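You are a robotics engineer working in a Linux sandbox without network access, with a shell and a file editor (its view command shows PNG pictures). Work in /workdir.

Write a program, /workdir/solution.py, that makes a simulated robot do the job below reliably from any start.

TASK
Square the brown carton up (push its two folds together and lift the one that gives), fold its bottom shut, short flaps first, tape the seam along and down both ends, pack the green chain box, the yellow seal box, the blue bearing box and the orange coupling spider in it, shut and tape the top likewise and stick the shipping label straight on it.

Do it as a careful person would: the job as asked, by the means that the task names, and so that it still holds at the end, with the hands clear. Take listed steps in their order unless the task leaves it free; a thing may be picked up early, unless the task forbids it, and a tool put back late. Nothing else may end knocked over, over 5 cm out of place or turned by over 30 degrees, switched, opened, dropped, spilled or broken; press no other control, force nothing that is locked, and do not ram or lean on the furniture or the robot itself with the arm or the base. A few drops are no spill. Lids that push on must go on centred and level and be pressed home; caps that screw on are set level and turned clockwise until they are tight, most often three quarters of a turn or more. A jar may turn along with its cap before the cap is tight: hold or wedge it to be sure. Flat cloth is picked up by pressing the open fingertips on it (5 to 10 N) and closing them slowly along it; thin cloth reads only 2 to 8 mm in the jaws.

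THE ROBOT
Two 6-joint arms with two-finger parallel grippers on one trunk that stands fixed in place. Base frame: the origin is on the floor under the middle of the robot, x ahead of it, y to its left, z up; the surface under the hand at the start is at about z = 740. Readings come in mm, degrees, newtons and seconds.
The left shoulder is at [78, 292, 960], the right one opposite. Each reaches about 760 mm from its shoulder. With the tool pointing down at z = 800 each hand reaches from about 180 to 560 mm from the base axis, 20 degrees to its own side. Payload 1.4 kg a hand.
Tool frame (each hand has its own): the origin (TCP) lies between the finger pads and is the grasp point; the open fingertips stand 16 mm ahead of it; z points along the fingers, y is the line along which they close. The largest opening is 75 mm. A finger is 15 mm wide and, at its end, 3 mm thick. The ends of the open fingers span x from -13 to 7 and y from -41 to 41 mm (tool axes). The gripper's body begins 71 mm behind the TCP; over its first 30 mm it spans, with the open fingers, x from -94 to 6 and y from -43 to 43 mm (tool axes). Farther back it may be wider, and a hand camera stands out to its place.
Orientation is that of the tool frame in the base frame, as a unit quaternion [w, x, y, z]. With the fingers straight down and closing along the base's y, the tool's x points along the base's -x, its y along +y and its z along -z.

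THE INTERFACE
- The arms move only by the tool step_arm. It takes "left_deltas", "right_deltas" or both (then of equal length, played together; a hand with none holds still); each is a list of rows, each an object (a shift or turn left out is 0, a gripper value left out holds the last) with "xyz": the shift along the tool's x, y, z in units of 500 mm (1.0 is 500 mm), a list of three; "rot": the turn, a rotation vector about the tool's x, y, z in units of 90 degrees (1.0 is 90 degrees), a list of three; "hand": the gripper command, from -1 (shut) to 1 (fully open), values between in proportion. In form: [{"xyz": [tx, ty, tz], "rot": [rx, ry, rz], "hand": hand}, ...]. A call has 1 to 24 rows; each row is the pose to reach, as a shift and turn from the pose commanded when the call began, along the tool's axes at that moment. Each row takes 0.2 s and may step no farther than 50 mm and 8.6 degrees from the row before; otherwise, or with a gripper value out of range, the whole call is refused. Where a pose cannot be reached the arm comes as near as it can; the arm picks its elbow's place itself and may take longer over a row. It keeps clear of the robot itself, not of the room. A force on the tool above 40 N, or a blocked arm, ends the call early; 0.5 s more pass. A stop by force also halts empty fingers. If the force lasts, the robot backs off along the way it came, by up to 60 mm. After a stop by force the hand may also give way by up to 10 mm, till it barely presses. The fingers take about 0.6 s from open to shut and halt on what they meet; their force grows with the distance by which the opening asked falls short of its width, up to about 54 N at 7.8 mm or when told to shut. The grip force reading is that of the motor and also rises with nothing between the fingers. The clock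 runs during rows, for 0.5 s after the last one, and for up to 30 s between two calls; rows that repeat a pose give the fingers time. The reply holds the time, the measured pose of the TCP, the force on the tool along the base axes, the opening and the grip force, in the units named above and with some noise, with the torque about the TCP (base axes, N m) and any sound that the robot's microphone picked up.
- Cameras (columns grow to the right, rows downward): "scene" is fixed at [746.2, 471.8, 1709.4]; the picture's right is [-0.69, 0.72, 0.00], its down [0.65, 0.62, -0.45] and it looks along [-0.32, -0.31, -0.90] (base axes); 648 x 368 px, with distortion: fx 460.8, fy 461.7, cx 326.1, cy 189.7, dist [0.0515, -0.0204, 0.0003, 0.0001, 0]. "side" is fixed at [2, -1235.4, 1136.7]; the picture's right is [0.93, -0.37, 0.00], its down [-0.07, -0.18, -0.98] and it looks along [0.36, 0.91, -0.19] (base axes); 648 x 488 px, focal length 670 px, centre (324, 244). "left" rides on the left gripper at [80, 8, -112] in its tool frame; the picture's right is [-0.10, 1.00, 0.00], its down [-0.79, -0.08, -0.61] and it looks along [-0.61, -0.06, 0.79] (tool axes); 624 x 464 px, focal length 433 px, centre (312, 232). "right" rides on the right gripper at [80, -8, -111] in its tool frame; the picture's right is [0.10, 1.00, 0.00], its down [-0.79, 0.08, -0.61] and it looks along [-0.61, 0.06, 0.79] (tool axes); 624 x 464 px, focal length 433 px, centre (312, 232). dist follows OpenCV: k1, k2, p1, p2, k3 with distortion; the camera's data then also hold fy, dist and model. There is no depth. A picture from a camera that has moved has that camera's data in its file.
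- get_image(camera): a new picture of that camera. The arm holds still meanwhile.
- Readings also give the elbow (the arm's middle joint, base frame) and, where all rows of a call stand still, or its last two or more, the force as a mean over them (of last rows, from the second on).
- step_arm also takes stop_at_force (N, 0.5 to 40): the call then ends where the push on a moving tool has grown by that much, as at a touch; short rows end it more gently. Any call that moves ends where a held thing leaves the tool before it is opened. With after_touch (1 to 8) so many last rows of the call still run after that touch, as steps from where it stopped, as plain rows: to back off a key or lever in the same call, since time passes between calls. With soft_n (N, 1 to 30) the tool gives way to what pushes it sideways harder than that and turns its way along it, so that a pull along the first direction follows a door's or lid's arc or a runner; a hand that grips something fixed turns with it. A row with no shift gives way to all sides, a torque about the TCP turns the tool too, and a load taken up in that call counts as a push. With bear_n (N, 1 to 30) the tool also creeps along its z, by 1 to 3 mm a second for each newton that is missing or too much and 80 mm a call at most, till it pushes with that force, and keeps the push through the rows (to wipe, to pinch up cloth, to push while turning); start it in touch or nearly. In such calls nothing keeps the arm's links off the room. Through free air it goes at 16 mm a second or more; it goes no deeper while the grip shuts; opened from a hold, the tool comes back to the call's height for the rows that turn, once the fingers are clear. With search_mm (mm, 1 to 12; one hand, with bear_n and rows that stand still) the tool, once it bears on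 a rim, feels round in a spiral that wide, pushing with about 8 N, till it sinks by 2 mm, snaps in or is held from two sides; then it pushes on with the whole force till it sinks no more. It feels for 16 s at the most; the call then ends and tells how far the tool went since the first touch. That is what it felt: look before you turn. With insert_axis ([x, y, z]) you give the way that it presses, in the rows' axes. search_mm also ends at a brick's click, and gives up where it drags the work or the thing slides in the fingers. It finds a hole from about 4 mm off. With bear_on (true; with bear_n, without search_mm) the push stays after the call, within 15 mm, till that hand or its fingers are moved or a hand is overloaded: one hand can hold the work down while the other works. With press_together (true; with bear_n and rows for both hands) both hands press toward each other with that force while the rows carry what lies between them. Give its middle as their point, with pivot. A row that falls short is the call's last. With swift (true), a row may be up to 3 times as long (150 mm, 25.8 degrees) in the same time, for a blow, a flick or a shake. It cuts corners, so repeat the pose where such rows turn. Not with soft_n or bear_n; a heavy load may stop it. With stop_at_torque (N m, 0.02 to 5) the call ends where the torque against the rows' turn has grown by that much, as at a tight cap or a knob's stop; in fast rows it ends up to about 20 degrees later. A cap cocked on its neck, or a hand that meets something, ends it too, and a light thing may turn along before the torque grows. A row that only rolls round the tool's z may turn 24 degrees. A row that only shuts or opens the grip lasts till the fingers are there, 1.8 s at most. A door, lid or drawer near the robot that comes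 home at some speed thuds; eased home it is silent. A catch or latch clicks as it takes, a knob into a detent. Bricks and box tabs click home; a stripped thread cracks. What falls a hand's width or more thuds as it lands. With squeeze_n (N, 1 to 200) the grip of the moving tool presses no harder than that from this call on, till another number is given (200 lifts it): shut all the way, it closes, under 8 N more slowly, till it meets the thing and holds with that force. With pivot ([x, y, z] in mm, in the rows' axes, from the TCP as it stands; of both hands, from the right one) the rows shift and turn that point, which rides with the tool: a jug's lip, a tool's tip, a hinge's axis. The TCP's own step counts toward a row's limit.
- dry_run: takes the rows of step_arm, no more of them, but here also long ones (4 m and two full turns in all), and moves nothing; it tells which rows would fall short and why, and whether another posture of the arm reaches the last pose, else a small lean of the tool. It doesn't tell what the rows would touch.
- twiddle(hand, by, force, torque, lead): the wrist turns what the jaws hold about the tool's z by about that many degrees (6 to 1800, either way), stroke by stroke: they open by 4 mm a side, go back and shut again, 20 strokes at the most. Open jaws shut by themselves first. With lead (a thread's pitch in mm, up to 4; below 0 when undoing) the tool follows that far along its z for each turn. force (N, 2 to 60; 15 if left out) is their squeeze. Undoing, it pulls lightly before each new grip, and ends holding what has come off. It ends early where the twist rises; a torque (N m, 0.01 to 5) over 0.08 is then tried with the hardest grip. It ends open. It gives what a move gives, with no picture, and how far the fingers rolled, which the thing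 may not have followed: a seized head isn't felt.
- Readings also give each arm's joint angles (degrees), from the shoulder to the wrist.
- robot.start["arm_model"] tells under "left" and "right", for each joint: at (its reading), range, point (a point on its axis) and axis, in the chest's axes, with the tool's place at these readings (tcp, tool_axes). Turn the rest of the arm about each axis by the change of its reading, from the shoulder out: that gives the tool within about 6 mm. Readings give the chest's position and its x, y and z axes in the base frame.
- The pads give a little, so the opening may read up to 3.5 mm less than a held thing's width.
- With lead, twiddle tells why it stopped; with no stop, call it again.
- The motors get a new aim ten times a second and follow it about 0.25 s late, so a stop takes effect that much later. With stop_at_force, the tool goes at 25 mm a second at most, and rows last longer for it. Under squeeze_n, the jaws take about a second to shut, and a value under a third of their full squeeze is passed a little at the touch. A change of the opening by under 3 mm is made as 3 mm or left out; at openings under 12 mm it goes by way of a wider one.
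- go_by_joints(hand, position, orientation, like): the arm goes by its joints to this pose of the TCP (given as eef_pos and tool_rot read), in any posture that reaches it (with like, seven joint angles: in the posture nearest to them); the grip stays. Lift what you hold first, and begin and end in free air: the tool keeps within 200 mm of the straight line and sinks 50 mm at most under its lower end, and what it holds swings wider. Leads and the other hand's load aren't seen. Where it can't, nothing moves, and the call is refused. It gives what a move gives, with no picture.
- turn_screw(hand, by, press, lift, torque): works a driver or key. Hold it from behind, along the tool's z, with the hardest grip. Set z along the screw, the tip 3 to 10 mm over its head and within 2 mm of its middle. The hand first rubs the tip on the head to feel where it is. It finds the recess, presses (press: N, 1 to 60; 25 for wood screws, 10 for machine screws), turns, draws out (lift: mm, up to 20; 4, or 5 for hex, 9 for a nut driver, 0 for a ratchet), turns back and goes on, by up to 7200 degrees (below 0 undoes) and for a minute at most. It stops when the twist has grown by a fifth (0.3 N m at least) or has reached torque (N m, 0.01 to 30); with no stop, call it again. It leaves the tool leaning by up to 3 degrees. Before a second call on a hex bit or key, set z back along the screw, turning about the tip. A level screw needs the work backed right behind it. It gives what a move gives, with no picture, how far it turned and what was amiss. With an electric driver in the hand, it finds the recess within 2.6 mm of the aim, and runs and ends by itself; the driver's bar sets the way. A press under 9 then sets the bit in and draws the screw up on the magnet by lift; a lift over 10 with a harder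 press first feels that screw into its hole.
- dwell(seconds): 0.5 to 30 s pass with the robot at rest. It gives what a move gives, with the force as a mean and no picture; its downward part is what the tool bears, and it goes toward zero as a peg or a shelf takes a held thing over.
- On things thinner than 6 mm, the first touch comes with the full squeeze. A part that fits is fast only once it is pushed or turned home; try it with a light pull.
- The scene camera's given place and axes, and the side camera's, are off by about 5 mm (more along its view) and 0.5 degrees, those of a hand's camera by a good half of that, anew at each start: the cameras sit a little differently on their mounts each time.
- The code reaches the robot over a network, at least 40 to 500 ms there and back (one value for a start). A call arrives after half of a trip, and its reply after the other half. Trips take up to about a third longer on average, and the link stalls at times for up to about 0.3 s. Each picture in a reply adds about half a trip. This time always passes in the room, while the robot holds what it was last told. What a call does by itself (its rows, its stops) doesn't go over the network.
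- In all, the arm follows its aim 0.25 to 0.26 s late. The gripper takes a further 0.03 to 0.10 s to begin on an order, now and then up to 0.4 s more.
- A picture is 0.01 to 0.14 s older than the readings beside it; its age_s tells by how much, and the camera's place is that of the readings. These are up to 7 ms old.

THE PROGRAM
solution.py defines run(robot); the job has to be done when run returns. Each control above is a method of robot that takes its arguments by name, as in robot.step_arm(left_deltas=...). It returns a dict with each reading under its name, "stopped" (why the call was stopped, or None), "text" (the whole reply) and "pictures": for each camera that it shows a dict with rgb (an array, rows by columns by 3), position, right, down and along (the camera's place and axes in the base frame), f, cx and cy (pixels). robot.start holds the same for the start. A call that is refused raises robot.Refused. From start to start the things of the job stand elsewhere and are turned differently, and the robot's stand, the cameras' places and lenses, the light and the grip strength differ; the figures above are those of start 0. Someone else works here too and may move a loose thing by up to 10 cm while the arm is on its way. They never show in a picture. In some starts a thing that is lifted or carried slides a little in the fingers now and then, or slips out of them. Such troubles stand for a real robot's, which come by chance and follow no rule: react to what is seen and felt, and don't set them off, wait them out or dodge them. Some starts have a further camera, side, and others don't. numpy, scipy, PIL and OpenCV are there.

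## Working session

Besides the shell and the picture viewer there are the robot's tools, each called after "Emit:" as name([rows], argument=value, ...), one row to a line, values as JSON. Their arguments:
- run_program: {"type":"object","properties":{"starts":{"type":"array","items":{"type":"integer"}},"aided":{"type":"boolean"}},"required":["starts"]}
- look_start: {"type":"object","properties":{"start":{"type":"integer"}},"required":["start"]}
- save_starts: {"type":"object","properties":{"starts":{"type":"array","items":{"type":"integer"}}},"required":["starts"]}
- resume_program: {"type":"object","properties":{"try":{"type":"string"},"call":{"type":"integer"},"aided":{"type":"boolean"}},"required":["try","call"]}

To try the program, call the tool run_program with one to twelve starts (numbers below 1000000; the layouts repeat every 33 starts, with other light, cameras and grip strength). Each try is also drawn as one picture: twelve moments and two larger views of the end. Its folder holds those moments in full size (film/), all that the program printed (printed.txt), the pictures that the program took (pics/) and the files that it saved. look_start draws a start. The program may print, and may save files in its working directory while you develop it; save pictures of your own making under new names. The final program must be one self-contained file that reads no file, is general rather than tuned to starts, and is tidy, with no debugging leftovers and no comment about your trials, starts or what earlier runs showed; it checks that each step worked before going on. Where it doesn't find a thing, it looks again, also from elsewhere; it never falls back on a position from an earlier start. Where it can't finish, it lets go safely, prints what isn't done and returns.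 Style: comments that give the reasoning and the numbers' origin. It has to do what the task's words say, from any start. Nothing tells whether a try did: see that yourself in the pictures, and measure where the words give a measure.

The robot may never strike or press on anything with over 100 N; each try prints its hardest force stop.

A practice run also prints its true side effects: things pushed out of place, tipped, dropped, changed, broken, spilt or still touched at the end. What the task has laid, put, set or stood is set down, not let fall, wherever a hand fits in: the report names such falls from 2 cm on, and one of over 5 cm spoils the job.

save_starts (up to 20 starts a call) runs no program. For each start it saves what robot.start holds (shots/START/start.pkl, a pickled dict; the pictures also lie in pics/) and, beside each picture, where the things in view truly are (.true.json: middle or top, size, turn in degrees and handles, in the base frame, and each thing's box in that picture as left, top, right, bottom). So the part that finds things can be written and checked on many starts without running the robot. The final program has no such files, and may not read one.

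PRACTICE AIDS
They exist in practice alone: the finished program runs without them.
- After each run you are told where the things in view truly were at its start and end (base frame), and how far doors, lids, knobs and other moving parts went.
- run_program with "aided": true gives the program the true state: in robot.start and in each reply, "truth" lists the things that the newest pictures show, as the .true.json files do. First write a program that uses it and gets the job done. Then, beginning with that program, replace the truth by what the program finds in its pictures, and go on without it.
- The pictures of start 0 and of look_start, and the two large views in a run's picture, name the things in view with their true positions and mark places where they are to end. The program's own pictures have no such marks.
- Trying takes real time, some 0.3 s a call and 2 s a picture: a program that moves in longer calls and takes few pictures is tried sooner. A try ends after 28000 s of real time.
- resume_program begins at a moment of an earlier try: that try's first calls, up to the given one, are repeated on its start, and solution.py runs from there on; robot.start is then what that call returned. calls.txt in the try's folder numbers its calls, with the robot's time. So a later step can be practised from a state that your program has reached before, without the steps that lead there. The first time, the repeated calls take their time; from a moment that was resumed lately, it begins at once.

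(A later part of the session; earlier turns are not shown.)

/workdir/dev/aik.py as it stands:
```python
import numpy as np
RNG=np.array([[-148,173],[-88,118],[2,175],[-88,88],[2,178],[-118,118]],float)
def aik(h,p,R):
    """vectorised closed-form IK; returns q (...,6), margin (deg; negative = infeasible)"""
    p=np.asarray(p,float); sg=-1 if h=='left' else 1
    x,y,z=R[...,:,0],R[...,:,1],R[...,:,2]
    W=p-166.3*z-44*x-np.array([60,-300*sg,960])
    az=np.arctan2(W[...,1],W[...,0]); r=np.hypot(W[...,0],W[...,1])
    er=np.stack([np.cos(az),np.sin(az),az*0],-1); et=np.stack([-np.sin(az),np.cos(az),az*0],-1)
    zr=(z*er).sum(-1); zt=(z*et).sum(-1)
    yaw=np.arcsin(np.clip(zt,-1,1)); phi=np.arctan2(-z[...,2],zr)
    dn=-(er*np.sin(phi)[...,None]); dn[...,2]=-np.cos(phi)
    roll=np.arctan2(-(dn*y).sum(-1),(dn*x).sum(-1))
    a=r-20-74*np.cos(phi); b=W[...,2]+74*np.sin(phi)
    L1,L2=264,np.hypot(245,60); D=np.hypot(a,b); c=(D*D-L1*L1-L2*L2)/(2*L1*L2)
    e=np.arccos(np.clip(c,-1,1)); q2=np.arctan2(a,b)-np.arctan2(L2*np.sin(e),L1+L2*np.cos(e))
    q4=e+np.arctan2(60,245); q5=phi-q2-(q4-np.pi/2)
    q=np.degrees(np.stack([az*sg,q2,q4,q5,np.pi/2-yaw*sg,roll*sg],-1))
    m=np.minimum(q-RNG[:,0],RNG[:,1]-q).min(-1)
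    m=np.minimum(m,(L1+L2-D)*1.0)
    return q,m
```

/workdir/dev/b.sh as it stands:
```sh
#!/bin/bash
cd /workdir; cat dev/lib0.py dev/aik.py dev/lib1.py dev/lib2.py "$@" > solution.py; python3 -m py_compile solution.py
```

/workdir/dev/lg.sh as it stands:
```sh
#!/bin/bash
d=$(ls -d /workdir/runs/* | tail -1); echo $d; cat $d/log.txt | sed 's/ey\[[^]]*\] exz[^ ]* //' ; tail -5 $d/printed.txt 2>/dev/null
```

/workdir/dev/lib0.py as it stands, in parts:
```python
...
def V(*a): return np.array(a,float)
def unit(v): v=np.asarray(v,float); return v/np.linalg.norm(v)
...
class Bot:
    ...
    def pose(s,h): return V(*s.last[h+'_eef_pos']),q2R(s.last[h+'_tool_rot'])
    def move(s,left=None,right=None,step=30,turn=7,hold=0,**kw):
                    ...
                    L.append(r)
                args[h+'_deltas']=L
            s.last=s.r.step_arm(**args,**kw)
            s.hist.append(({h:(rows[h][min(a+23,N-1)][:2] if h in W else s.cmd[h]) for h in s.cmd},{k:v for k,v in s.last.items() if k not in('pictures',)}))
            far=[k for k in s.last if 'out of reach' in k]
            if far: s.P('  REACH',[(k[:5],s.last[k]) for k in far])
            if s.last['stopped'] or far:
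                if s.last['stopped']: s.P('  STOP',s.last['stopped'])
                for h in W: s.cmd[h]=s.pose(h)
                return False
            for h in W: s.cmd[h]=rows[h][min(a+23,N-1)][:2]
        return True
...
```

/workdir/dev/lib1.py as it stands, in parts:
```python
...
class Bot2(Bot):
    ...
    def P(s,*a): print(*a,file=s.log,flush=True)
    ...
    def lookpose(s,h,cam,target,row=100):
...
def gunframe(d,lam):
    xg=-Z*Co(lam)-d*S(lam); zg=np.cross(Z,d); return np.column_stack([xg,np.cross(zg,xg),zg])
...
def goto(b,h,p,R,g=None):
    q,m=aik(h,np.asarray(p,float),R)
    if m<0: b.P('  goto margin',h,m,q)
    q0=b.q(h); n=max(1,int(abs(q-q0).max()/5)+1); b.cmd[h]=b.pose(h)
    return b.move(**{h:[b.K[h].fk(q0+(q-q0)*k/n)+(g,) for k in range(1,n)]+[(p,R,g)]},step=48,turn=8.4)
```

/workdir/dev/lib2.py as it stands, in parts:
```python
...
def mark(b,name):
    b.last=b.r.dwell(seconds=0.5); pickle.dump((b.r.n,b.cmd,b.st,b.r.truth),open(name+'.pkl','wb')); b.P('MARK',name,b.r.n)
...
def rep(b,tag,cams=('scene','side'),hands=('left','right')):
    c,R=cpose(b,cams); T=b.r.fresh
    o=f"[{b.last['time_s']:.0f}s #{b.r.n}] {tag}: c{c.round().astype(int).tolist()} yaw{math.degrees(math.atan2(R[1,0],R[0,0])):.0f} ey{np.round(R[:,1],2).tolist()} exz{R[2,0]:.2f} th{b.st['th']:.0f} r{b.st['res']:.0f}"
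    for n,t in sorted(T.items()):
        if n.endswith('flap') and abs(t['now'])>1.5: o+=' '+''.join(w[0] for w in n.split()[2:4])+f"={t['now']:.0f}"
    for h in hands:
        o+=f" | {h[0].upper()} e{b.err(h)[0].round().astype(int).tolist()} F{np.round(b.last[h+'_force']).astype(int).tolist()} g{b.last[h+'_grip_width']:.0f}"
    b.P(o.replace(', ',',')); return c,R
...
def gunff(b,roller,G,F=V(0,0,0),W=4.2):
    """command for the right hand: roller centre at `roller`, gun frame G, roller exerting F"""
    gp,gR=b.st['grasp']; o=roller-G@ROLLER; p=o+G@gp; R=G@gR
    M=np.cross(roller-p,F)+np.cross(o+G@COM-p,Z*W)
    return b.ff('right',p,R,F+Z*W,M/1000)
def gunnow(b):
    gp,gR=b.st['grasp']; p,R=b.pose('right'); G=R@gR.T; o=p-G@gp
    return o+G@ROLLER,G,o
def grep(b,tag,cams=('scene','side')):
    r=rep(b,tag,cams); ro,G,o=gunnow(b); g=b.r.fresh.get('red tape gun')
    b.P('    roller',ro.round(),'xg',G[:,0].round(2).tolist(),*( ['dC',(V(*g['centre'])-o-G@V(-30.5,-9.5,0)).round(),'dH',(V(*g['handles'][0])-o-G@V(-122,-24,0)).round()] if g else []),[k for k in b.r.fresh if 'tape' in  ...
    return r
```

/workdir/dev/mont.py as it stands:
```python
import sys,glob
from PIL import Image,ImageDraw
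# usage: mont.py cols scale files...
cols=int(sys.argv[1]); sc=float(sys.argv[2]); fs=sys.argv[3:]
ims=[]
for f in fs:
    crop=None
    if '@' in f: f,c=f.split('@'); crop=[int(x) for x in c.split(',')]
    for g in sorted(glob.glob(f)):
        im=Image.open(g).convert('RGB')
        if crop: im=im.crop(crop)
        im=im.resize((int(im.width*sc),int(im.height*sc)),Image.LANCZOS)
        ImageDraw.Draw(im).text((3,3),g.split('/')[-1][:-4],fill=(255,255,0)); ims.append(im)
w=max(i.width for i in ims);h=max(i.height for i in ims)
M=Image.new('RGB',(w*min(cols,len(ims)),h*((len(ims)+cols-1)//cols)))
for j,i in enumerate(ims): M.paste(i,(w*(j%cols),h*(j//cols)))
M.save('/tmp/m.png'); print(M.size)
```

View /tmp/m.png

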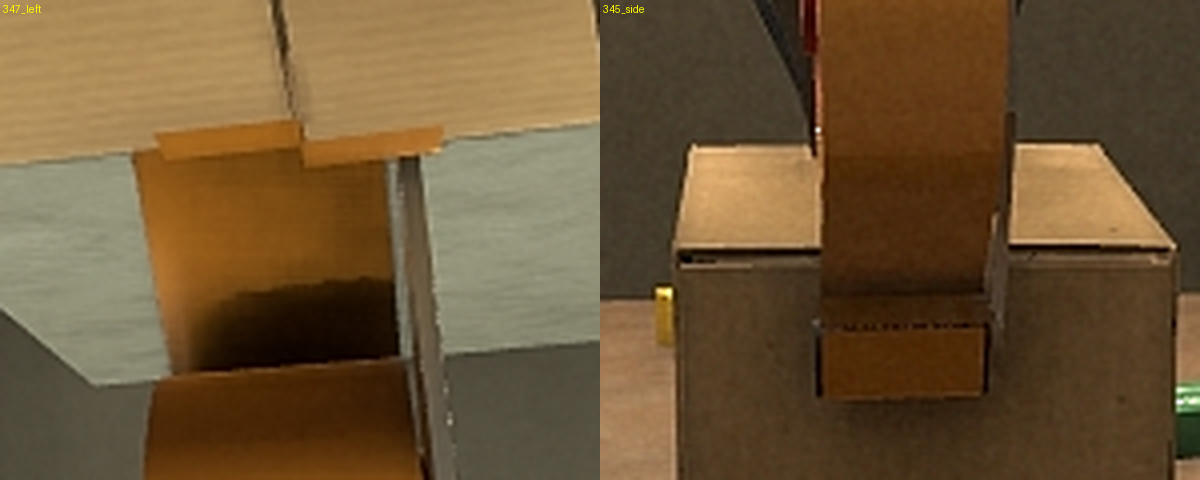

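```bash
cd /workdir
cat > dev/e11.py <<'E'
FROM='027_start1/gun'
def gservo(b,ro,G,F=V(0,0,0),n=2,step=8):
    for k in range(n):
        cor=b.st.get('cor',V(0,0,0))
        b.move(right=gunff(b,ro+cor,G,F,3.6),step=step)
        e=ro-gunnow(b)[0]
        if F.any(): u=unit(F); e=e-u*(e@u)
        b.st['cor']=cor+np.clip(e*0.6,-8,8)
def main(robot,b):
    c,R=rep(b,'start'); ex=unit(R[:,0]*[1,1,0]); d=-ex; top=c+Z*54.5+X*6
    G=gunframe(d,10); cams=('scene','side','left')
    gservo(b,top-d*135-Z*45,G,n=3); grep(b,'low',cams)
    gservo(b,top-d*120.5-Z*45,G,d*1.5); grep(b,'touch',cams)
    gservo(b,top-d*120.5-Z*45,G,d*4); grep(b,'press',cams); mark(b,'press')
    gservo(b,top-d*120.5-Z*25,G,d*4); grep(b,'up20',cams)
    gservo(b,top-d*120.5-Z*5,G,d*3); grep(b,'up40',cams)
    gservo(b,top-d*117+Z*8.5,G,unit(d-Z)*3); grep(b,'edge',cams)
    gservo(b,top-d*100+Z*12,G,-Z*5); grep(b,'top',cams)
    gservo(b,top-d*60+Z*12,G,-Z*5); grep(b,'top2',cams)
    gservo(b,top-d*20+Z*12,G,-Z*5); grep(b,'top3',cams); mark(b,'mid')
E
dev/b.sh dev/e11.py
```

```text
(no output)
```

Emit:
resume_program(try="027_start1", call=304, aided=true)

```text
start 1: the program ran to its end; ended at 420 s after 50 calls; force stops 0; side effects: sp carton back bottom is still touched; sp carton front bottom is still touched; picture: runs/028_start1/film.png
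truly, at the start (base frame, mm): brown carton middle [352.0, 144.0, 742.0], turned -84.0 degrees; green chain box middle [525.0, 297.0, 752.0], turned -163.0 degrees; brown carton inside top [307.0, 140.0, 818.0], turned -84.0 degrees; yellow seal box middle [315.0, 507.0, 755.0], turned 119.0 degrees; blue bearing box middle [373.0, 340.0, 750.0], turned 1.0 degrees; orange coupling spider middle [498.0, 421.0, 749.0], turned 128.0 degrees; shipping label middle [388.0, -412.0, 815.0], turned -95.0 degrees; brown carton back bottom flap middle [278.0, -14.0, 751.0], turned to 0.0 degrees (shut 90.0, open 0.0); brown carton right bottom flap middle [285.0, -43.0, 744.0], turned to -0.0 degrees (shut 90.0, open 0.0); brown carton back wall middle [366.0, -5.0, 751.0], turned to 178.0 degrees (shut 90.0, open 0.0); brown carton front bottom flap middle [263.0, 136.0, 742.0], turned to 0.0 degrees (shut 90.0, open 0.0); brown carton right wall middle [369.0, -35.0, 744.0], turned to 2.0 degrees (shut 90.0, open 0.0); brown carton left bottom flap middle [264.0, 166.0, 748.0], turned to 0.0 degrees (shut 90.0, open 0.0); brown carton left wall middle [349.0, 174.0, 748.0], turned to 2.0 degrees (shut 90.0, open 0.0); brown carton back top flap middle [455.0, 4.0, 751.0], turned to 0.0 degrees (shut 90.0, open 0.0); brown carton right top flap middle [454.0, -27.0, 744.0], turned to -0.0 degrees (shut 90.0, open 0.0)
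truly, at the end (base frame, mm): brown carton middle [314.0, -15.0, 866.0], turned -89.0 degrees; green chain box middle [525.0, 297.0, 752.0], turned -163.0 degrees; brown carton inside top [390.0, -13.0, 911.0], turned -89.0 degrees; yellow seal box middle [315.0, 507.0, 755.0], turned 119.0 degrees; blue bearing box middle [374.0, 337.0, 750.0], turned 1.0 degrees; orange coupling spider middle [498.0, 421.0, 749.0], turned 128.0 degrees; shipping label middle [388.0, -412.0, 815.0], turned -95.0 degrees; brown carton left bottom flap middle [388.0, 52.0, 910.0], turned to 94.9 degrees (shut 90.0, open 0.0); brown carton left wall middle [388.0, 90.0, 866.0], turned to 87.4 degrees (shut 90.0, open 0.0); brown carton front bottom flap middle [352.0, -14.0, 917.0], turned to 90.0 degrees (shut 90.0, open 0.0); brown carton back bottom flap middle [429.0, -19.0, 919.0], turned to 87.8 degrees (shut 90.0, open 0.0); brown carton back wall middle [467.0, -18.0, 866.0], turned to 92.6 degrees (shut 90.0, open 0.0); brown carton right bottom flap middle [393.0, -85.0, 913.0], turned to 89.7 degrees (shut 90.0, open 0.0); brown carton left top flap middle [388.0, 90.0, 782.0], turned to 0.0 degrees (shut 90.0, open 0.0); brown carton front top flap middle [314.0, -15.0, 778.0], turned to 1.4 degrees (shut 90.0, open 0.0); brown carton back top flap middle [467.0, -18.0, 778.0], turned to 0.5 degrees (shut 90.0, open 0.0)
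truly, parts that move: brown carton back bottom flap turns from 90 (shut) to 0 (open) degrees: 0 at the start, 0 to 90.3 on the way, 87.8 at the end; brown carton right bottom flap turns from 90 (shut) to 0 (open) degrees: -0 at the start, -0 to 91.2 on the way, 89.7 at the end; brown carton back wall turns from 90 (shut) to 0 (open) degrees: 178 at the start, 92.6 to 178 on the way, 92.6 at the end; brown carton front bottom flap turns from 90 (shut) to 0 (open) degrees: 0 at the start, 0 to 90.4 on the way, 90 at the end; brown carton right wall turns from 90 (shut) to 0 (open) degrees: 2 at the start, 2 to 87.4 on the way, 87.4 at the end; brown carton left bottom flap turns from 90 (shut) to 0 (open) degrees: 0 at the start, 0 to 95 on the way, 94.9 at the end; brown carton left wall turns from 90 (shut) to 0 (open) degrees: 2 at the start, 2 to 87.4 on the way, 87.4 at the end; brown carton back top flap turns from 90 (shut) to 0 (open) degrees: 0 at the start, 0 to 0.5 on the way, 0.5 at the end
```

```bash
cd /workdir; dev/lg.sh; d=$(ls -d runs/* | tail -1); python3 dev/mont.py 5 1.3 "$d/pics/*_side.png@200,110,390,300"; cp /tmp/m.png /tmp/m1.png;  python3 dev/mont.py 5 1.3 "$d/pics/*_left.png@230,200,420,390"
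```

```text
/workdir/runs/028_start1
[392s #306] start: c[388,-16,866] yaw-90 th87 r1 bb=89 fb=90 ft=4 lb=95 rb=91 | L e[12,-21,15] F[0,-2,19] g58 | R e[-8,0,-1] F[0,0,-4] g22
  STOP stopped in row 2 (right hand): the held thing left the tool; the commanded pose is now the measured one
[396s #312] low: c[390,-17,866] yaw-89 th87 r1 bb=88 fb=90 lb=95 rb=90 | L e[14,-25,18] F[-1,1,6] g58 | R e[-1,1,0] F[2,1,0] g0
    roller [ 401. -156.  873.] xg [0.04, -0.15, -0.99] [] 
[399s #317] touch: c[390,-17,866] yaw-89 th87 r1 bb=88 fb=90 lb=95 rb=90 | L e[14,-25,18] F[0,0,6] g58 | R e[0,0,1] F[1,1,-1] g0
    roller [ 398. -121.  878.] xg [0.06, -0.1, -0.99] [] 
[401s #322] press: c[390,-17,866] yaw-89 th87 r1 bb=88 fb=90 lb=95 rb=90 | L e[14,-25,18] F[-1,1,5] g58 | R e[-1,0,0] F[2,2,1] g0
    roller [397. -91. 880.] xg [0.08, -0.01, -1.0] [] 
MARK press 323
[405s #328] up20: c[390,-17,866] yaw-89 th87 r1 bb=88 fb=90 lb=95 rb=90 | L e[14,-25,18] F[0,0,6] g58 | R e[1,0,1] F[1,1,-1] g0
    roller [396. -88. 898.] xg [0.09, -0.0, -1.0] [] 
[408s #333] up40: c[390,-17,866] yaw-89 th87 r1 bb=88 fb=90 lb=95 rb=90 | L e[14,-25,18] F[0,0,5] g58 | R e[1,0,0] F[0,0,-1] g0
    roller [394. -99. 914.] xg [0.08, -0.03, -1.0] [] 
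[410s #338] edge: c[390,-17,866] yaw-89 th87 r1 bb=88 fb=90 lb=95 rb=90 | L e[14,-25,18] F[0,0,5] g58 | R e[-1,-1,0] F[0,1,2] g0
    roller [ 389. -117.  914.] xg [0.04, -0.09, -1.0] [] 
[412s #343] top: c[390,-17,866] yaw-89 th87 r1 bb=88 fb=90 lb=95 rb=90 | L e[14,-25,18] F[0,1,5] g58 | R e[0,-1,-1] F[-1,1,1] g0
    roller [ 384. -127.  899.] xg [-0.02, -0.2, -0.98] [] 
[415s #348] top2: c[390,-17,866] yaw-89 th87 r1 bb=88 fb=90 lb=95 rb=90 | L e[14,-25,18] F[0,0,6] g58 | R e[0,1,1] F[0,-2,-1] g0
    roller [394. -77. 901.] xg [-0.01, -0.21, -0.98] [] 
[418s #353] top3: c[390,-17,866] yaw-89 th87 r1 bb=88 fb=90 lb=95 rb=90 | L e[14,-25,18] F[-1,1,6] g58 | R e[1,1,1] F[0,-2,-2] g0
    roller [394. -35. 902.] xg [-0.01, -0.2, -0.98] [] 
MARK mid 354
(1235, 494)
(1235, 494)
```

View /tmp/m1.png

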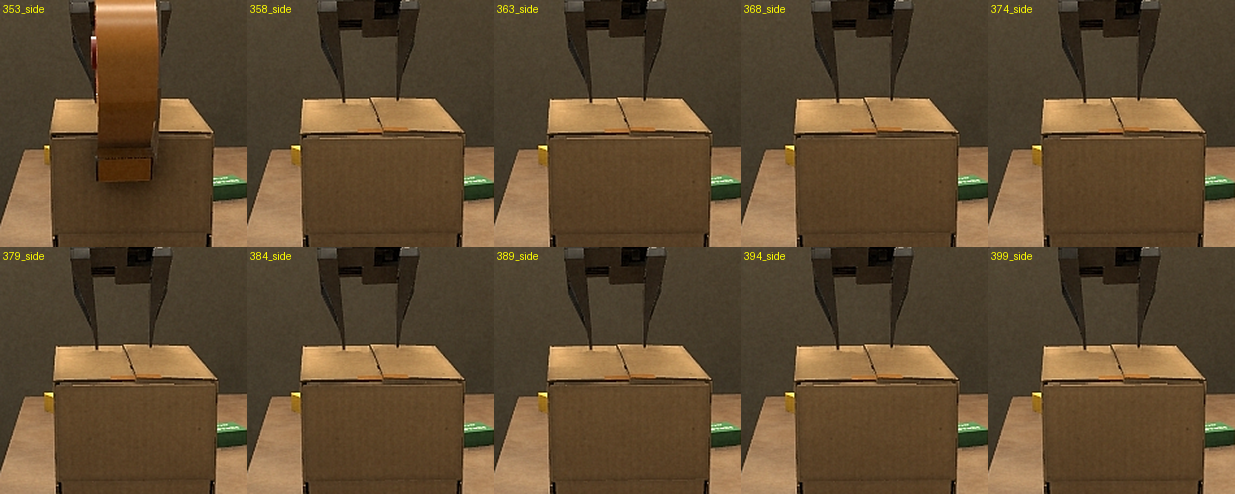

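View /tmp/m.png

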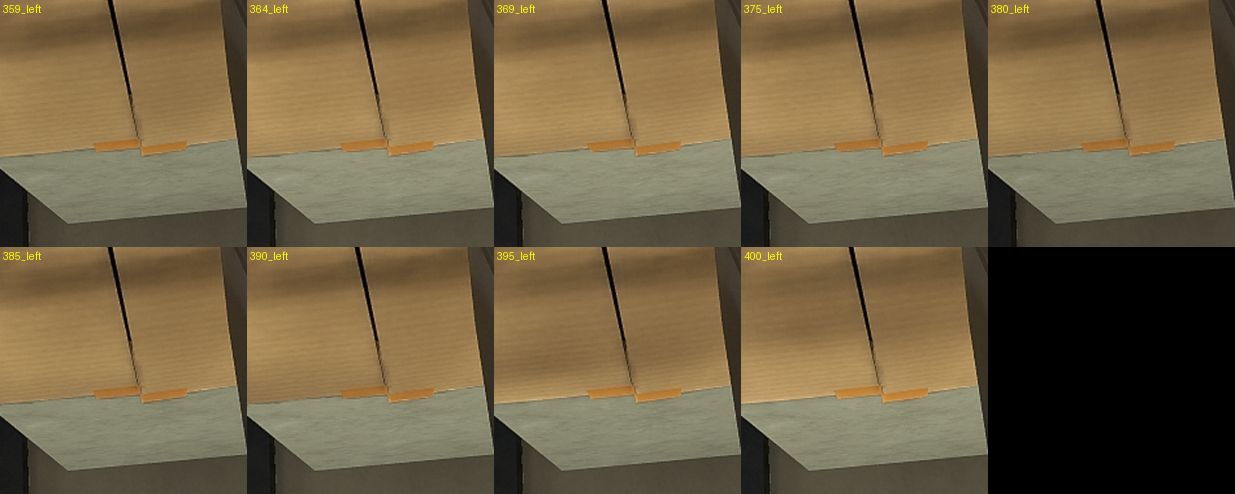

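```bash
cd /workdir; d=runs/028_start1; head -4 $d/trace.txt; python3 dev/mont.py 2 0.9 $d/pics/352_scene.png $d/pics/357_scene.png $d/pics/353_side.png $d/pics/358_side.png
```

```text
307 393 step L[385  63 935] F[ 0 -2 18] g58 R[ 396 -152 1087] F[-2 -1 -4] g22  
308 395 step L[386  59 938] F[0 1 6] g58 R[ 400 -155 1091] F[ 0  1 -1] g0 stopped in row 2 (right hand): the held thing left the tool; the commanded pose is now the measured one 
309 396 step L[387  59 938] F[-1  1  6] g58 R[ 398 -162 1072] F[2 1 0] g0  
313 398 step L[387  59 938] F[0 0 5] g58 R[ 395 -138 1078] F[ 1 -1 -2] g0  
(1166, 878)
```

View /tmp/m.png

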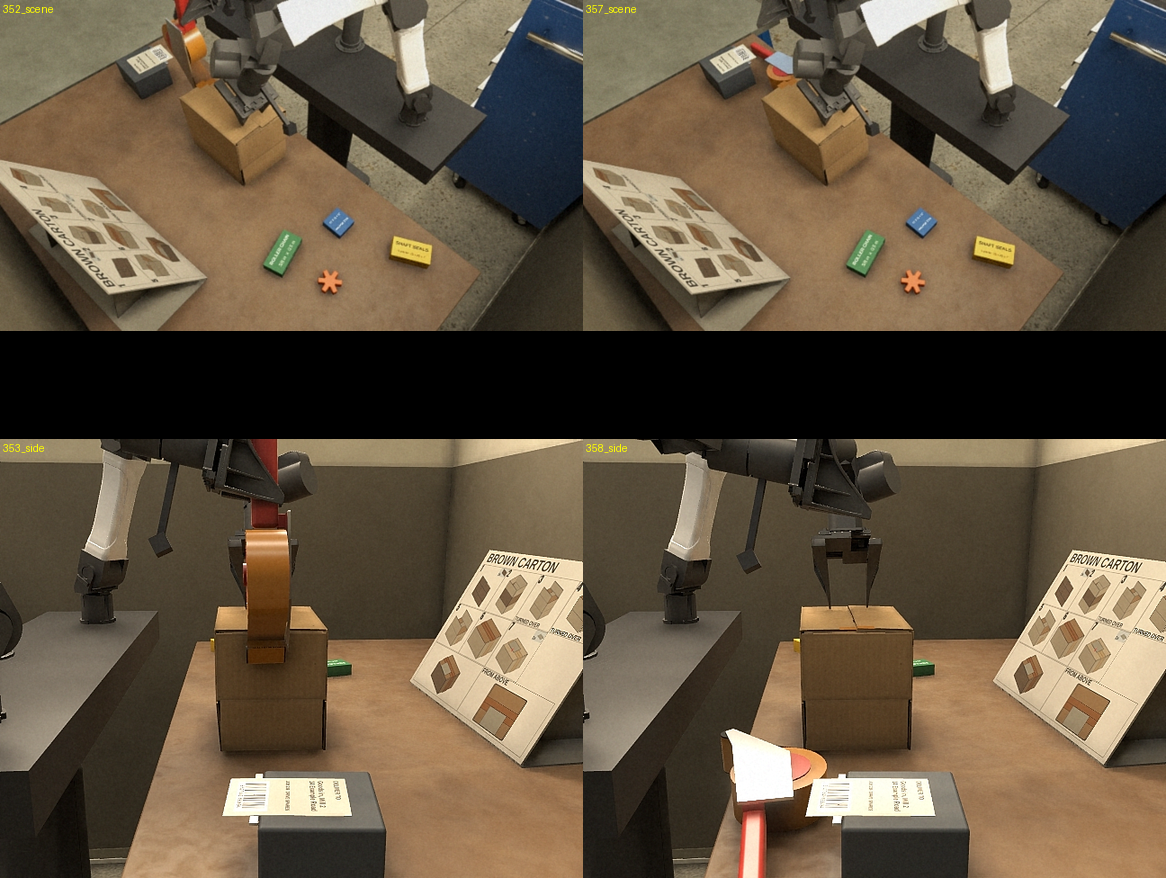

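```bash
cd /workdir
python3 - <<'E'
s=open('dev/lib0.py').read()
s=s.replace("for h in W: s.cmd[h]=s.pose(h)\n                return False","for h in (s.cmd if s.last['stopped'] else W): s.cmd[h]=s.pose(h)\n                return False")
open('dev/lib0.py','w').write(s)
s=open('dev/e11.py').read()
s=s.replace("        e=ro-gunnow(b)[0]\n","        if b.last['right_grip_width']<10: raise RuntimeError('gun lost')\n        e=ro-gunnow(b)[0]\n")
s=s.replace("gservo(b,top-d*135-Z*45,G,n=3); grep(b,'low',cams)","gservo(b,top-d*128-Z*45,G,n=2,step=5); grep(b,'low',cams)")
open('dev/e11.py','w').write(s)
E
dev/b.sh dev/e11.py
```

```text
(no output)
```

Emit:
resume_program(try="027_start1", call=304, aided=true)

```text
start 1: the program ran to its end; ended at 419 s after 49 calls; force stops 0; side effects: sp carton back bottom is still touched; sp carton front bottom is still touched; sp gun is still touched; picture: runs/029_start1/film.png
truly, at the start (base frame, mm): brown carton middle [352.0, 144.0, 742.0], turned -84.0 degrees; green chain box middle [525.0, 297.0, 752.0], turned -163.0 degrees; brown carton inside top [307.0, 140.0, 818.0], turned -84.0 degrees; yellow seal box middle [315.0, 507.0, 755.0], turned 119.0 degrees; blue bearing box middle [373.0, 340.0, 750.0], turned 1.0 degrees; orange coupling spider middle [498.0, 421.0, 749.0], turned 128.0 degrees; shipping label middle [388.0, -412.0, 815.0], turned -95.0 degrees; brown carton back bottom flap middle [278.0, -14.0, 751.0], turned to 0.0 degrees (shut 90.0, open 0.0); brown carton right bottom flap middle [285.0, -43.0, 744.0], turned to -0.0 degrees (shut 90.0, open 0.0); brown carton back wall middle [366.0, -5.0, 751.0], turned to 178.0 degrees (shut 90.0, open 0.0); brown carton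 front bottom flap middle [263.0, 136.0, 742.0], turned to 0.0 degrees (shut 90.0, open 0.0); brown carton right wall middle [369.0, -35.0, 744.0], turned to 2.0 degrees (shut 90.0, open 0.0); brown carton left bottom flap middle [264.0, 166.0, 748.0], turned to 0.0 degrees (shut 90.0, open 0.0); brown carton left wall middle [349.0, 174.0, 748.0], turned to 2.0 degrees (shut 90.0, open 0.0); brown carton back top flap middle [455.0, 4.0, 751.0], turned to 0.0 degrees (shut 90.0, open 0.0); brown carton right top flap middle [454.0, -27.0, 744.0], turned to -0.0 degrees (shut 90.0, open 0.0)
truly, at the end (base frame, mm): brown carton middle [313.0, -7.0, 871.0], turned -89.0 degrees; green chain box middle [525.0, 297.0, 752.0], turned -163.0 degrees; brown carton inside top [389.0, -3.0, 915.0], turned -89.0 degrees; yellow seal box middle [315.0, 507.0, 755.0], turned 119.0 degrees; blue bearing box middle [374.0, 337.0, 750.0], turned 1.0 degrees; orange coupling spider middle [498.0, 421.0, 749.0], turned 128.0 degrees; shipping label middle [388.0, -412.0, 815.0], turned -95.0 degrees; brown carton left bottom flap middle [387.0, 62.0, 911.0], turned to 94.9 degrees (shut 90.0, open 0.0); brown carton left wall middle [388.0, 98.0, 866.0], turned to 87.4 degrees (shut 90.0, open 0.0); brown carton front bottom flap middle [351.0, -4.0, 921.0], turned to 90.4 degrees (shut 90.0, open 0.0); red tape gun middle [393.0, -93.0, 1079.0], turned -101.0 degrees; brown carton back bottom flap middle [428.0, -9.0, 922.0], turned to 88.8 degrees (shut 90.0, open 0.0); brown carton back wall middle [466.0, -11.0, 871.0], turned to 92.5 degrees (shut 90.0, open 0.0); brown carton right bottom flap middle [392.0, -75.0, 920.0], turned to 91.1 degrees (shut 90.0, open 0.0);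 brown carton left top flap middle [388.0, 94.0, 781.0], turned to -0.0 degrees (shut 90.0, open 0.0); brown carton front top flap middle [315.0, -11.0, 782.0], turned to 3.9 degrees (shut 90.0, open 0.0)
truly, parts that move: brown carton back bottom flap turns from 90 (shut) to 0 (open) degrees: 0 at the start, 0 to 88.8 on the way, 88.8 at the end; brown carton right bottom flap turns from 90 (shut) to 0 (open) degrees: -0 at the start, -0 to 91.1 on the way, 91.1 at the end; brown carton back wall turns from 90 (shut) to 0 (open) degrees: 178 at the start, 92.5 to 178 on the way, 92.5 at the end; brown carton front bottom flap turns from 90 (shut) to 0 (open) degrees: 0 at the start, 0 to 90.4 on the way, 90.4 at the end; brown carton right wall turns from 90 (shut) to 0 (open) degrees: 2 at the start, 2 to 2 on the way, 2 at the end; brown carton left bottom flap turns from 90 (shut) to 0 (open) degrees: 0 at the start, 0 to 94.9 on the way, 94.9 at the end; brown carton left wall turns from 90 (shut) to 0 (open) degrees: 2 at the start, 2 to 87.4 on the way, 87.4 at the end; brown carton back top flap turns from 90 (shut) to 0 (open) degrees: 0 at the start, 0 to 0 on the way, 0 at the end
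```

```bash
cd /workdir; dev/lg.sh; d=$(ls -d runs/* | tail -1); head -4 $d/trace.txt
```

```text
/workdir/runs/029_start1
[392s #306] start: c[388,-16,866] yaw-90 th87 r1 bb=89 fb=90 ft=4 lb=95 rb=91 | L e[12,-21,15] F[0,-2,19] g58 | R e[-8,0,-1] F[0,0,-4] g22
[394s #311] low: c[388,-16,866] yaw-90 th87 r1 bb=89 fb=90 ft=4 lb=95 rb=91 | L e[12,-21,15] F[0,-2,19] g58 | R e[-7,0,1] F[2,1,-3] g22
    roller [ 394. -141.  881.] xg [0.01, -0.14, -0.99] dC [-10.   0.   0.] dH [-8.  2.  3.] [] 
[397s #316] touch: c[388,-16,866] yaw-90 th87 r1 bb=89 fb=90 ft=4 lb=95 rb=91 | L e[12,-21,15] F[2,-1,18] g58 | R e[-8,-8,-4] F[0,-2,-3] g22
    roller [ 395. -135.  876.] xg [0.01, -0.14, -0.99] dC [-9. -2.  1.] dH [-7. -1.  3.] [] 
[399s #321] press: c[388,-16,866] yaw-90 th87 r1 bb=89 fb=90 ft=4 lb=95 rb=91 | L e[11,-21,15] F[1,-1,19] g58 | R e[-10,-20,-11] F[-1,-4,-6] g22
    roller [ 395. -133.  876.] xg [0.01, -0.14, -0.99] dC [-9. -4.  1.] dH [-8. -2.  2.] [] 
MARK press 322
[403s #327] up20: c[388,-15,867] yaw-90 th87 r1 bb=89 fb=90 ft=4 lb=95 rb=91 | L e[11,-20,15] F[1,-1,20] g58 | R e[-9,-19,-11] F[1,-3,-6] g22
    roller [ 395. -132.  896.] xg [0.01, -0.14, -0.99] dC [-10.  -4.   0.] dH [-7. -1.  3.] [] 
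[406s #332] up40: c[388,-15,867] yaw-90 th87 r1 bb=89 fb=90 ft=4 lb=95 rb=91 | L e[11,-20,15] F[1,-1,20] g58 | R e[-8,-15,-8] F[0,-2,-5] g22
    roller [ 396. -133.  916.] xg [0.02, -0.13, -0.99] dC [-9. -3.  0.] dH [-8. -1.  2.] [] 
[408s #337] edge: c[388,-15,867] yaw-90 th87 r1 bb=89 fb=90 ft=4 lb=95 rb=91 | L e[11,-20,15] F[1,-2,19] g58 | R e[-8,-10,-2] F[-2,-3,-6] g22
    roller [ 391. -131.  925.] xg [0.0, -0.14, -0.99] dC [-9. -2.  1.] dH [-8. -1.  3.] [] 
[410s #342] top: c[388,-16,866] yaw-90 th87 r1 bb=89 fb=90 ft=4 lb=95 rb=91 | L e[11,-21,14] F[0,-1,18] g58 | R e[-8,-8,0] F[-2,-4,-7] g22
    roller [ 385. -135.  915.] xg [-0.06, -0.24, -0.97] dC [-9. -2.  2.] dH [-7.  0.  3.] [] 
[414s #347] top2: c[388,-14,867] yaw-90 th87 r1 bb=89 fb=90 ft=4 lb=95 rb=91 | L e[11,-20,15] F[1,-2,19] g58 | R e[-12,-28,0] F[-2,-6,-3] g22
    roller [ 388. -129.  919.] xg [-0.08, -0.38, -0.92] dC [-10.  -3.   3.] dH [-8. -0.  3.] [] 
[417s #352] top3: c[389,-9,871] yaw-89 th87 r1 bb=89 fb=90 ft=4 lb=95 rb=91 | L e[10,-14,14] F[2,1,23] g58 | R e[-13,-44,5] F[-1,-11,-2] g22
    roller [ 393. -110.  930.] xg [-0.09, -0.48, -0.87] dC [-10.  -5.   4.] dH [-8.  0.  3.] [] 
MARK mid 353
307 394 step L[385  63 935] F[ 0 -2 18] g58 R[ 396 -146 1089] F[-1 -2 -5] g22  
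308 394 step L[385  63 935] F[ 0 -2 19] g58 R[ 397 -150 1081] F[ 2  1 -3] g22  
312 396 step L[385  63 935] F[ 0 -2 19] g58 R[ 397 -144 1078] F[ 0 -3 -3] g22  
313 397 step L[385  63 935] F[ 2 -1 18] g58 R[ 398 -144 1075] F[ 0 -2 -3] g22  
```

```bash
cd /workdir; d=$(ls -d runs/* | tail -1); python3 dev/mont.py 5 1.3 "$d/pics/*_side.png@200,110,390,300"
```

```text
(1235, 494)
```

View /tmp/m.png

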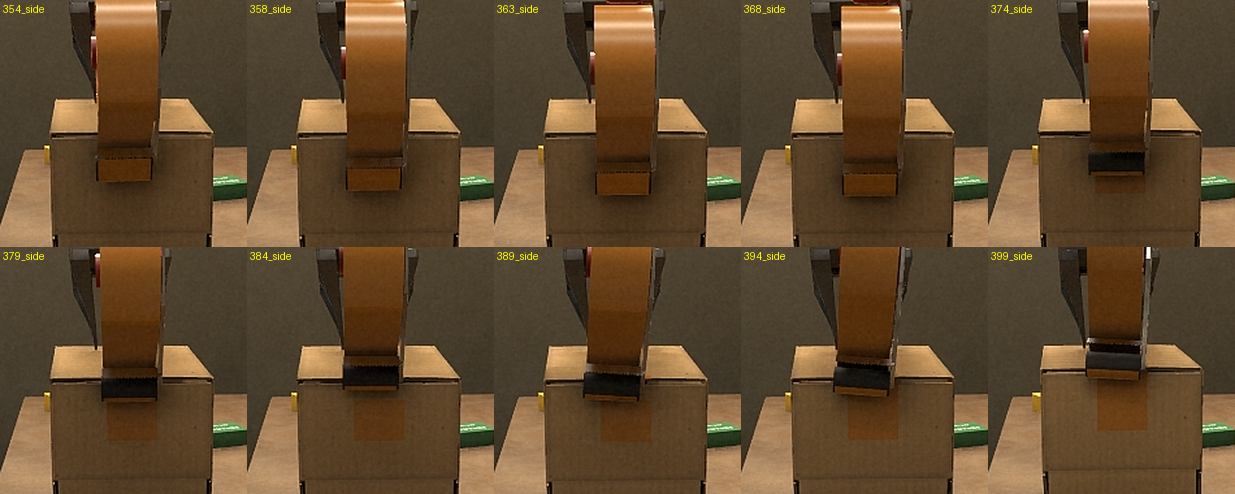

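```bash
cd /workdir
cat >> dev/lib2.py <<'E'
def gservo(b,ro,G,F=V(0,0,0),n=2,step=8):
    for k in range(n):
        cor=b.st.get('cor',V(0,0,0))
        b.move(right=gunff(b,ro+cor,G,F,3.6),step=step)
        if b.last['right_grip_width']<10: raise RuntimeError('gun lost')
        e=ro-gunnow(b)[0]
        if F.any(): u=unit(F); e=e-u*(e@u)
        b.st['cor']=cor+np.clip(e*0.5,-6,6)
E
cat > dev/e12.py <<'E'
FROM='029_start1/press'
def main(robot,b):
    c,R=rep(b,'start'); ex=unit(R[:,0]*[1,1,0]); d=-ex; top=c+Z*54.5+X*8
    G=gunframe(d,10); cams=('scene','side','left')
    gservo(b,top-d*119-Z*5,G,d*2.5,step=5)
    gservo(b,top-d*117+Z*14,G,d*1.5); grep(b,'edge',cams)
    gservo(b,top-d*98+Z*12,G,-Z*1,n=1); gservo(b,top-d*90+Z*12,G,-Z*4,n=1); grep(b,'top',cams)
    gservo(b,top-d*50+Z*12,G,-Z*5)
    gservo(b,top-d*10+Z*12,G,-Z*5); grep(b,'top3',cams); mark(b,'mid')
    p,R=b.pose('left'); b.move(left=(p,R),step=8); b.move(left=(p+V(0,40,30),R)); b.move(left=(p+V(0,170,40),R)); grep(b,'released',cams)
    gservo(b,top+d*40+Z*12,G,-Z*5); grep(b,'top4',cams)
    gservo(b,top+d*90+Z*12,G,-Z*5); grep(b,'top5',cams); mark(b,'end')
E
dev/b.sh dev/e12.py
```

```text
(no output)
```

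Emit:
resume_program(try="029_start1", call=322, aided=true)

```text
start 1: the program ran to its end; ended at 429 s after 39 calls; force stops 0; side effects: sp gun is still touched; picture: runs/030_start1/film.png
truly, at the start (base frame, mm): brown carton middle [352.0, 144.0, 742.0], turned -84.0 degrees; green chain box middle [525.0, 297.0, 752.0], turned -163.0 degrees; brown carton inside top [307.0, 140.0, 818.0], turned -84.0 degrees; yellow seal box middle [315.0, 507.0, 755.0], turned 119.0 degrees; blue bearing box middle [373.0, 340.0, 750.0], turned 1.0 degrees; orange coupling spider middle [498.0, 421.0, 749.0], turned 128.0 degrees; shipping label middle [388.0, -412.0, 815.0], turned -95.0 degrees; brown carton back bottom flap middle [278.0, -14.0, 751.0], turned to 0.0 degrees (shut 90.0, open 0.0); brown carton right bottom flap middle [285.0, -43.0, 744.0], turned to -0.0 degrees (shut 90.0, open 0.0); brown carton back wall middle [366.0, -5.0, 751.0], turned to 178.0 degrees (shut 90.0, open 0.0); brown carton front bottom flap middle [263.0, 136.0, 742.0], turned to 0.0 degrees (shut 90.0, open 0.0); brown carton right wall middle [369.0, -35.0, 744.0], turned to 2.0 degrees (shut 90.0, open 0.0); brown carton left bottom flap middle [264.0, 166.0, 748.0], turned to 0.0 degrees (shut 90.0, open 0.0); brown carton left wall middle [349.0, 174.0, 748.0], turned to 2.0 degrees (shut 90.0, open 0.0); brown carton back top flap middle [455.0, 4.0, 751.0], turned to 0.0 degrees (shut 90.0, open 0.0); brown carton right top flap middle [454.0, -27.0, 744.0], turned to -0.0 degrees (shut 90.0, open 0.0)
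truly, at the end (base frame, mm): brown carton middle [312.0, -13.0, 866.0], turned -90.0 degrees; green chain box middle [525.0, 297.0, 752.0], turned -163.0 degrees; brown carton inside top [389.0, -12.0, 911.0], turned -90.0 degrees; yellow seal box middle [315.0, 507.0, 755.0], turned 119.0 degrees; blue bearing box middle [374.0, 337.0, 750.0], turned 1.0 degrees; orange coupling spider middle [498.0, 421.0, 749.0], turned 128.0 degrees; shipping label middle [388.0, -412.0, 815.0], turned -95.0 degrees; red tape gun middle [385.0, 46.0, 1078.0], turned -87.0 degrees; brown carton left wall middle [389.0, 91.0, 866.0], turned to 87.4 degrees (shut 90.0, open 0.0); brown carton left bottom flap middle [387.0, 53.0, 910.0], turned to 94.9 degrees (shut 90.0, open 0.0); brown carton front bottom flap middle [350.0, -12.0, 917.0], turned to 90.4 degrees (shut 90.0, open 0.0); brown carton back bottom flap middle [427.0, -19.0, 917.0], turned to 90.1 degrees (shut 90.0, open 0.0); brown carton left top flap middle [389.0, 91.0, 782.0], turned to -0.0 degrees (shut 90.0, open 0.0); brown carton right bottom flap middle [391.0, -84.0, 912.0], turned to 91.1 degrees (shut 90.0, open 0.0); brown carton back wall middle [466.0, -18.0, 866.0], turned to 92.6 degrees (shut 90.0, open 0.0); brown carton front top flap middle [314.0, -13.0, 778.0], turned to 3.3 degrees (shut 90.0, open 0.0)
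truly, parts that move: brown carton back bottom flap turns from 90 (shut) to 0 (open) degrees: 0 at the start, 0 to 90.1 on the way, 90.1 at the end; brown carton right bottom flap turns from 90 (shut) to 0 (open) degrees: -0 at the start, -0 to 91.2 on the way, 91.1 at the end; brown carton back wall turns from 90 (shut) to 0 (open) degrees: 178 at the start, 92.6 to 178 on the way, 92.6 at the end; brown carton front bottom flap turns from 90 (shut) to 0 (open) degrees: 0 at the start, 0 to 90.4 on the way, 90.4 at the end; brown carton right wall turns from 90 (shut) to 0 (open) degrees: 2 at the start, 2 to 87.4 on the way, 87.4 at the end; brown carton left bottom flap turns from 90 (shut) to 0 (open) degrees: 0 at the start, 0 to 94.9 on the way, 94.9 at the end; brown carton left wall turns from 90 (shut) to 0 (open) degrees: 2 at the start, 2 to 87.4 on the way, 87.4 at the end; brown carton back top flap turns from 90 (shut) to 0 (open) degrees: 0 at the start, 0 to 0 on the way, 0 at the end
```

```bash
cd /workdir; dev/lg.sh; d=$(ls -d runs/* | tail -1); python3 dev/mont.py 3 0.66 $(ls $d/pics/*_side.png | tail -4 | sed -n '1p;2p;4p') $(ls $d/pics/*_left.png | tail -4| sed -n '1p;2p;4p')
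```

```text
/workdir/runs/030_start1
[401s #324] start: c[388,-16,866] yaw-90 th87 r1 bb=89 fb=90 ft=4 lb=95 rb=91 | L e[11,-21,15] F[1,-1,20] g58 | R e[-9,-20,-11] F[0,-4,-6] g22
[406s #331] edge: c[388,-16,866] yaw-90 th87 r1 bb=89 fb=90 ft=4 lb=95 rb=91 | L e[11,-21,15] F[0,-3,18] g58 | R e[-6,-2,1] F[1,0,-2] g22
    roller [ 398. -115.  937.] xg [0.03, -0.08, -1.0] dC [-10.  -2.  -0.] dH [-8.  0.  2.] [] 
[409s #336] top: c[388,-16,866] yaw-90 th87 r1 bb=90 fb=90 ft=4 lb=95 rb=91 | L e[11,-21,14] F[0,-2,17] g58 | R e[-1,-1,18] F[0,-1,2] g22
    roller [ 396. -107.  931.] xg [0.02, -0.14, -0.99] dC [-10.  -1.   2.] dH [-8. -0.  4.] [] 
[415s #343] top3: c[388,-16,866] yaw-90 th87 r1 bb=90 fb=90 ft=4 lb=95 rb=91 | L e[11,-21,14] F[2,-2,19] g58 | R e[-3,0,22] F[-1,-2,1] g22
    roller [394. -26. 932.] xg [0.01, -0.15, -0.99] dC [-10.  -1.   1.] dH [-9.  1.  3.] [] 
MARK mid 344
[421s #350] released: c[388,-16,866] yaw-90 th87 r1 bb=90 fb=90 lb=95 rb=91 | L e[-1,1,0] F[0,-1,-1] g58 | R e[-3,0,22] F[0,-2,1] g22
    roller [394. -26. 932.] xg [0.01, -0.15, -0.99] dC [-10.   1.   1.] dH [-8.  1.  3.] [] 
[424s #355] top4: c[389,-16,866] yaw-90 th87 r1 bb=90 fb=90 lb=95 rb=91 | L e[-1,1,0] F[1,0,-2] g58 | R e[-3,-1,22] F[0,-2,1] g22
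    roller [396.  24. 932.] xg [0.01, -0.15, -0.99] dC [-10.  -0.   0.] dH [-9.  1.  3.] [] 
[428s #360] top5: c[389,-16,866] yaw-90 th87 r1 bb=90 fb=90 ft=3 lb=95 rb=91 | L e[-1,1,0] F[1,0,-1] g58 | R e[-2,0,24] F[-1,-2,-2] g22
    roller [396.  74. 934.] xg [0.01, -0.16, -0.99] dC [-10.   0.  -0.] dH [-9.  2.  2.] [] 
MARK end 361
(1281, 644)
```

View /tmp/m.png

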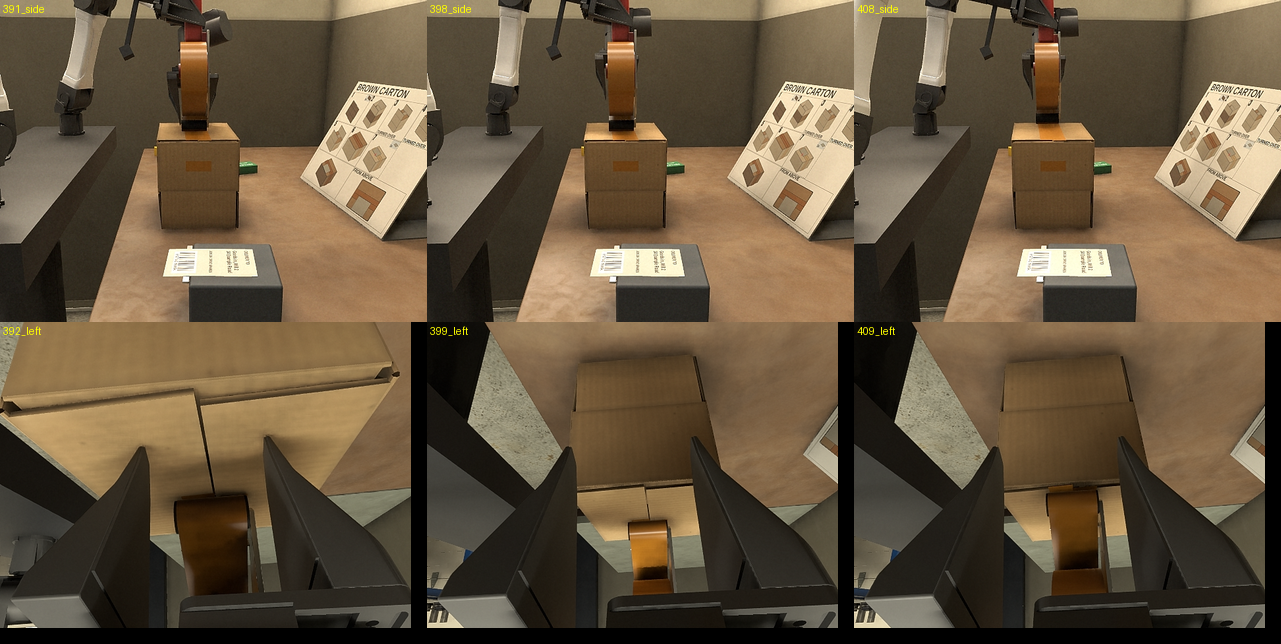

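```bash
cd /workdir
cat > dev/e13.py <<'E'
FROM='030_start1/end'
def lookat(b,h,cam,tg,row=100):
    best=b.lookpose(h,cam,tg,row)
    if best is None: b.P('no look'); return
    goto(b,h,best[1],best[2],75)
def main(robot,b):
    c,R=rep(b,'start'); ex=unit(R[:,0]*[1,1,0]); d=-ex; top=c+Z*54.5+X*8
    G=gunframe(d,10); cams=('scene','left')
    lookat(b,'left',V(560,260,1000),top+d*105)
    gservo(b,top+d*104+Z*12,G,-Z*4); grep(b,'edge',cams)
    gservo(b,top+d*125+Z*12,G); grep(b,'past',cams)
    gservo(b,top+d*150+Z*0,G); grep(b,'past2',cams)
    gservo(b,top+d*150+Z*40,G); grep(b,'up',cams)
    gservo(b,top+d*100+Z*80,G,step=20); grep(b,'up2',cams)
    gservo(b,top-d*150+Z*80,G,step=20); grep(b,'away',cams+('side',))
E
dev/b.sh dev/e13.py
```

```text
(no output)
```

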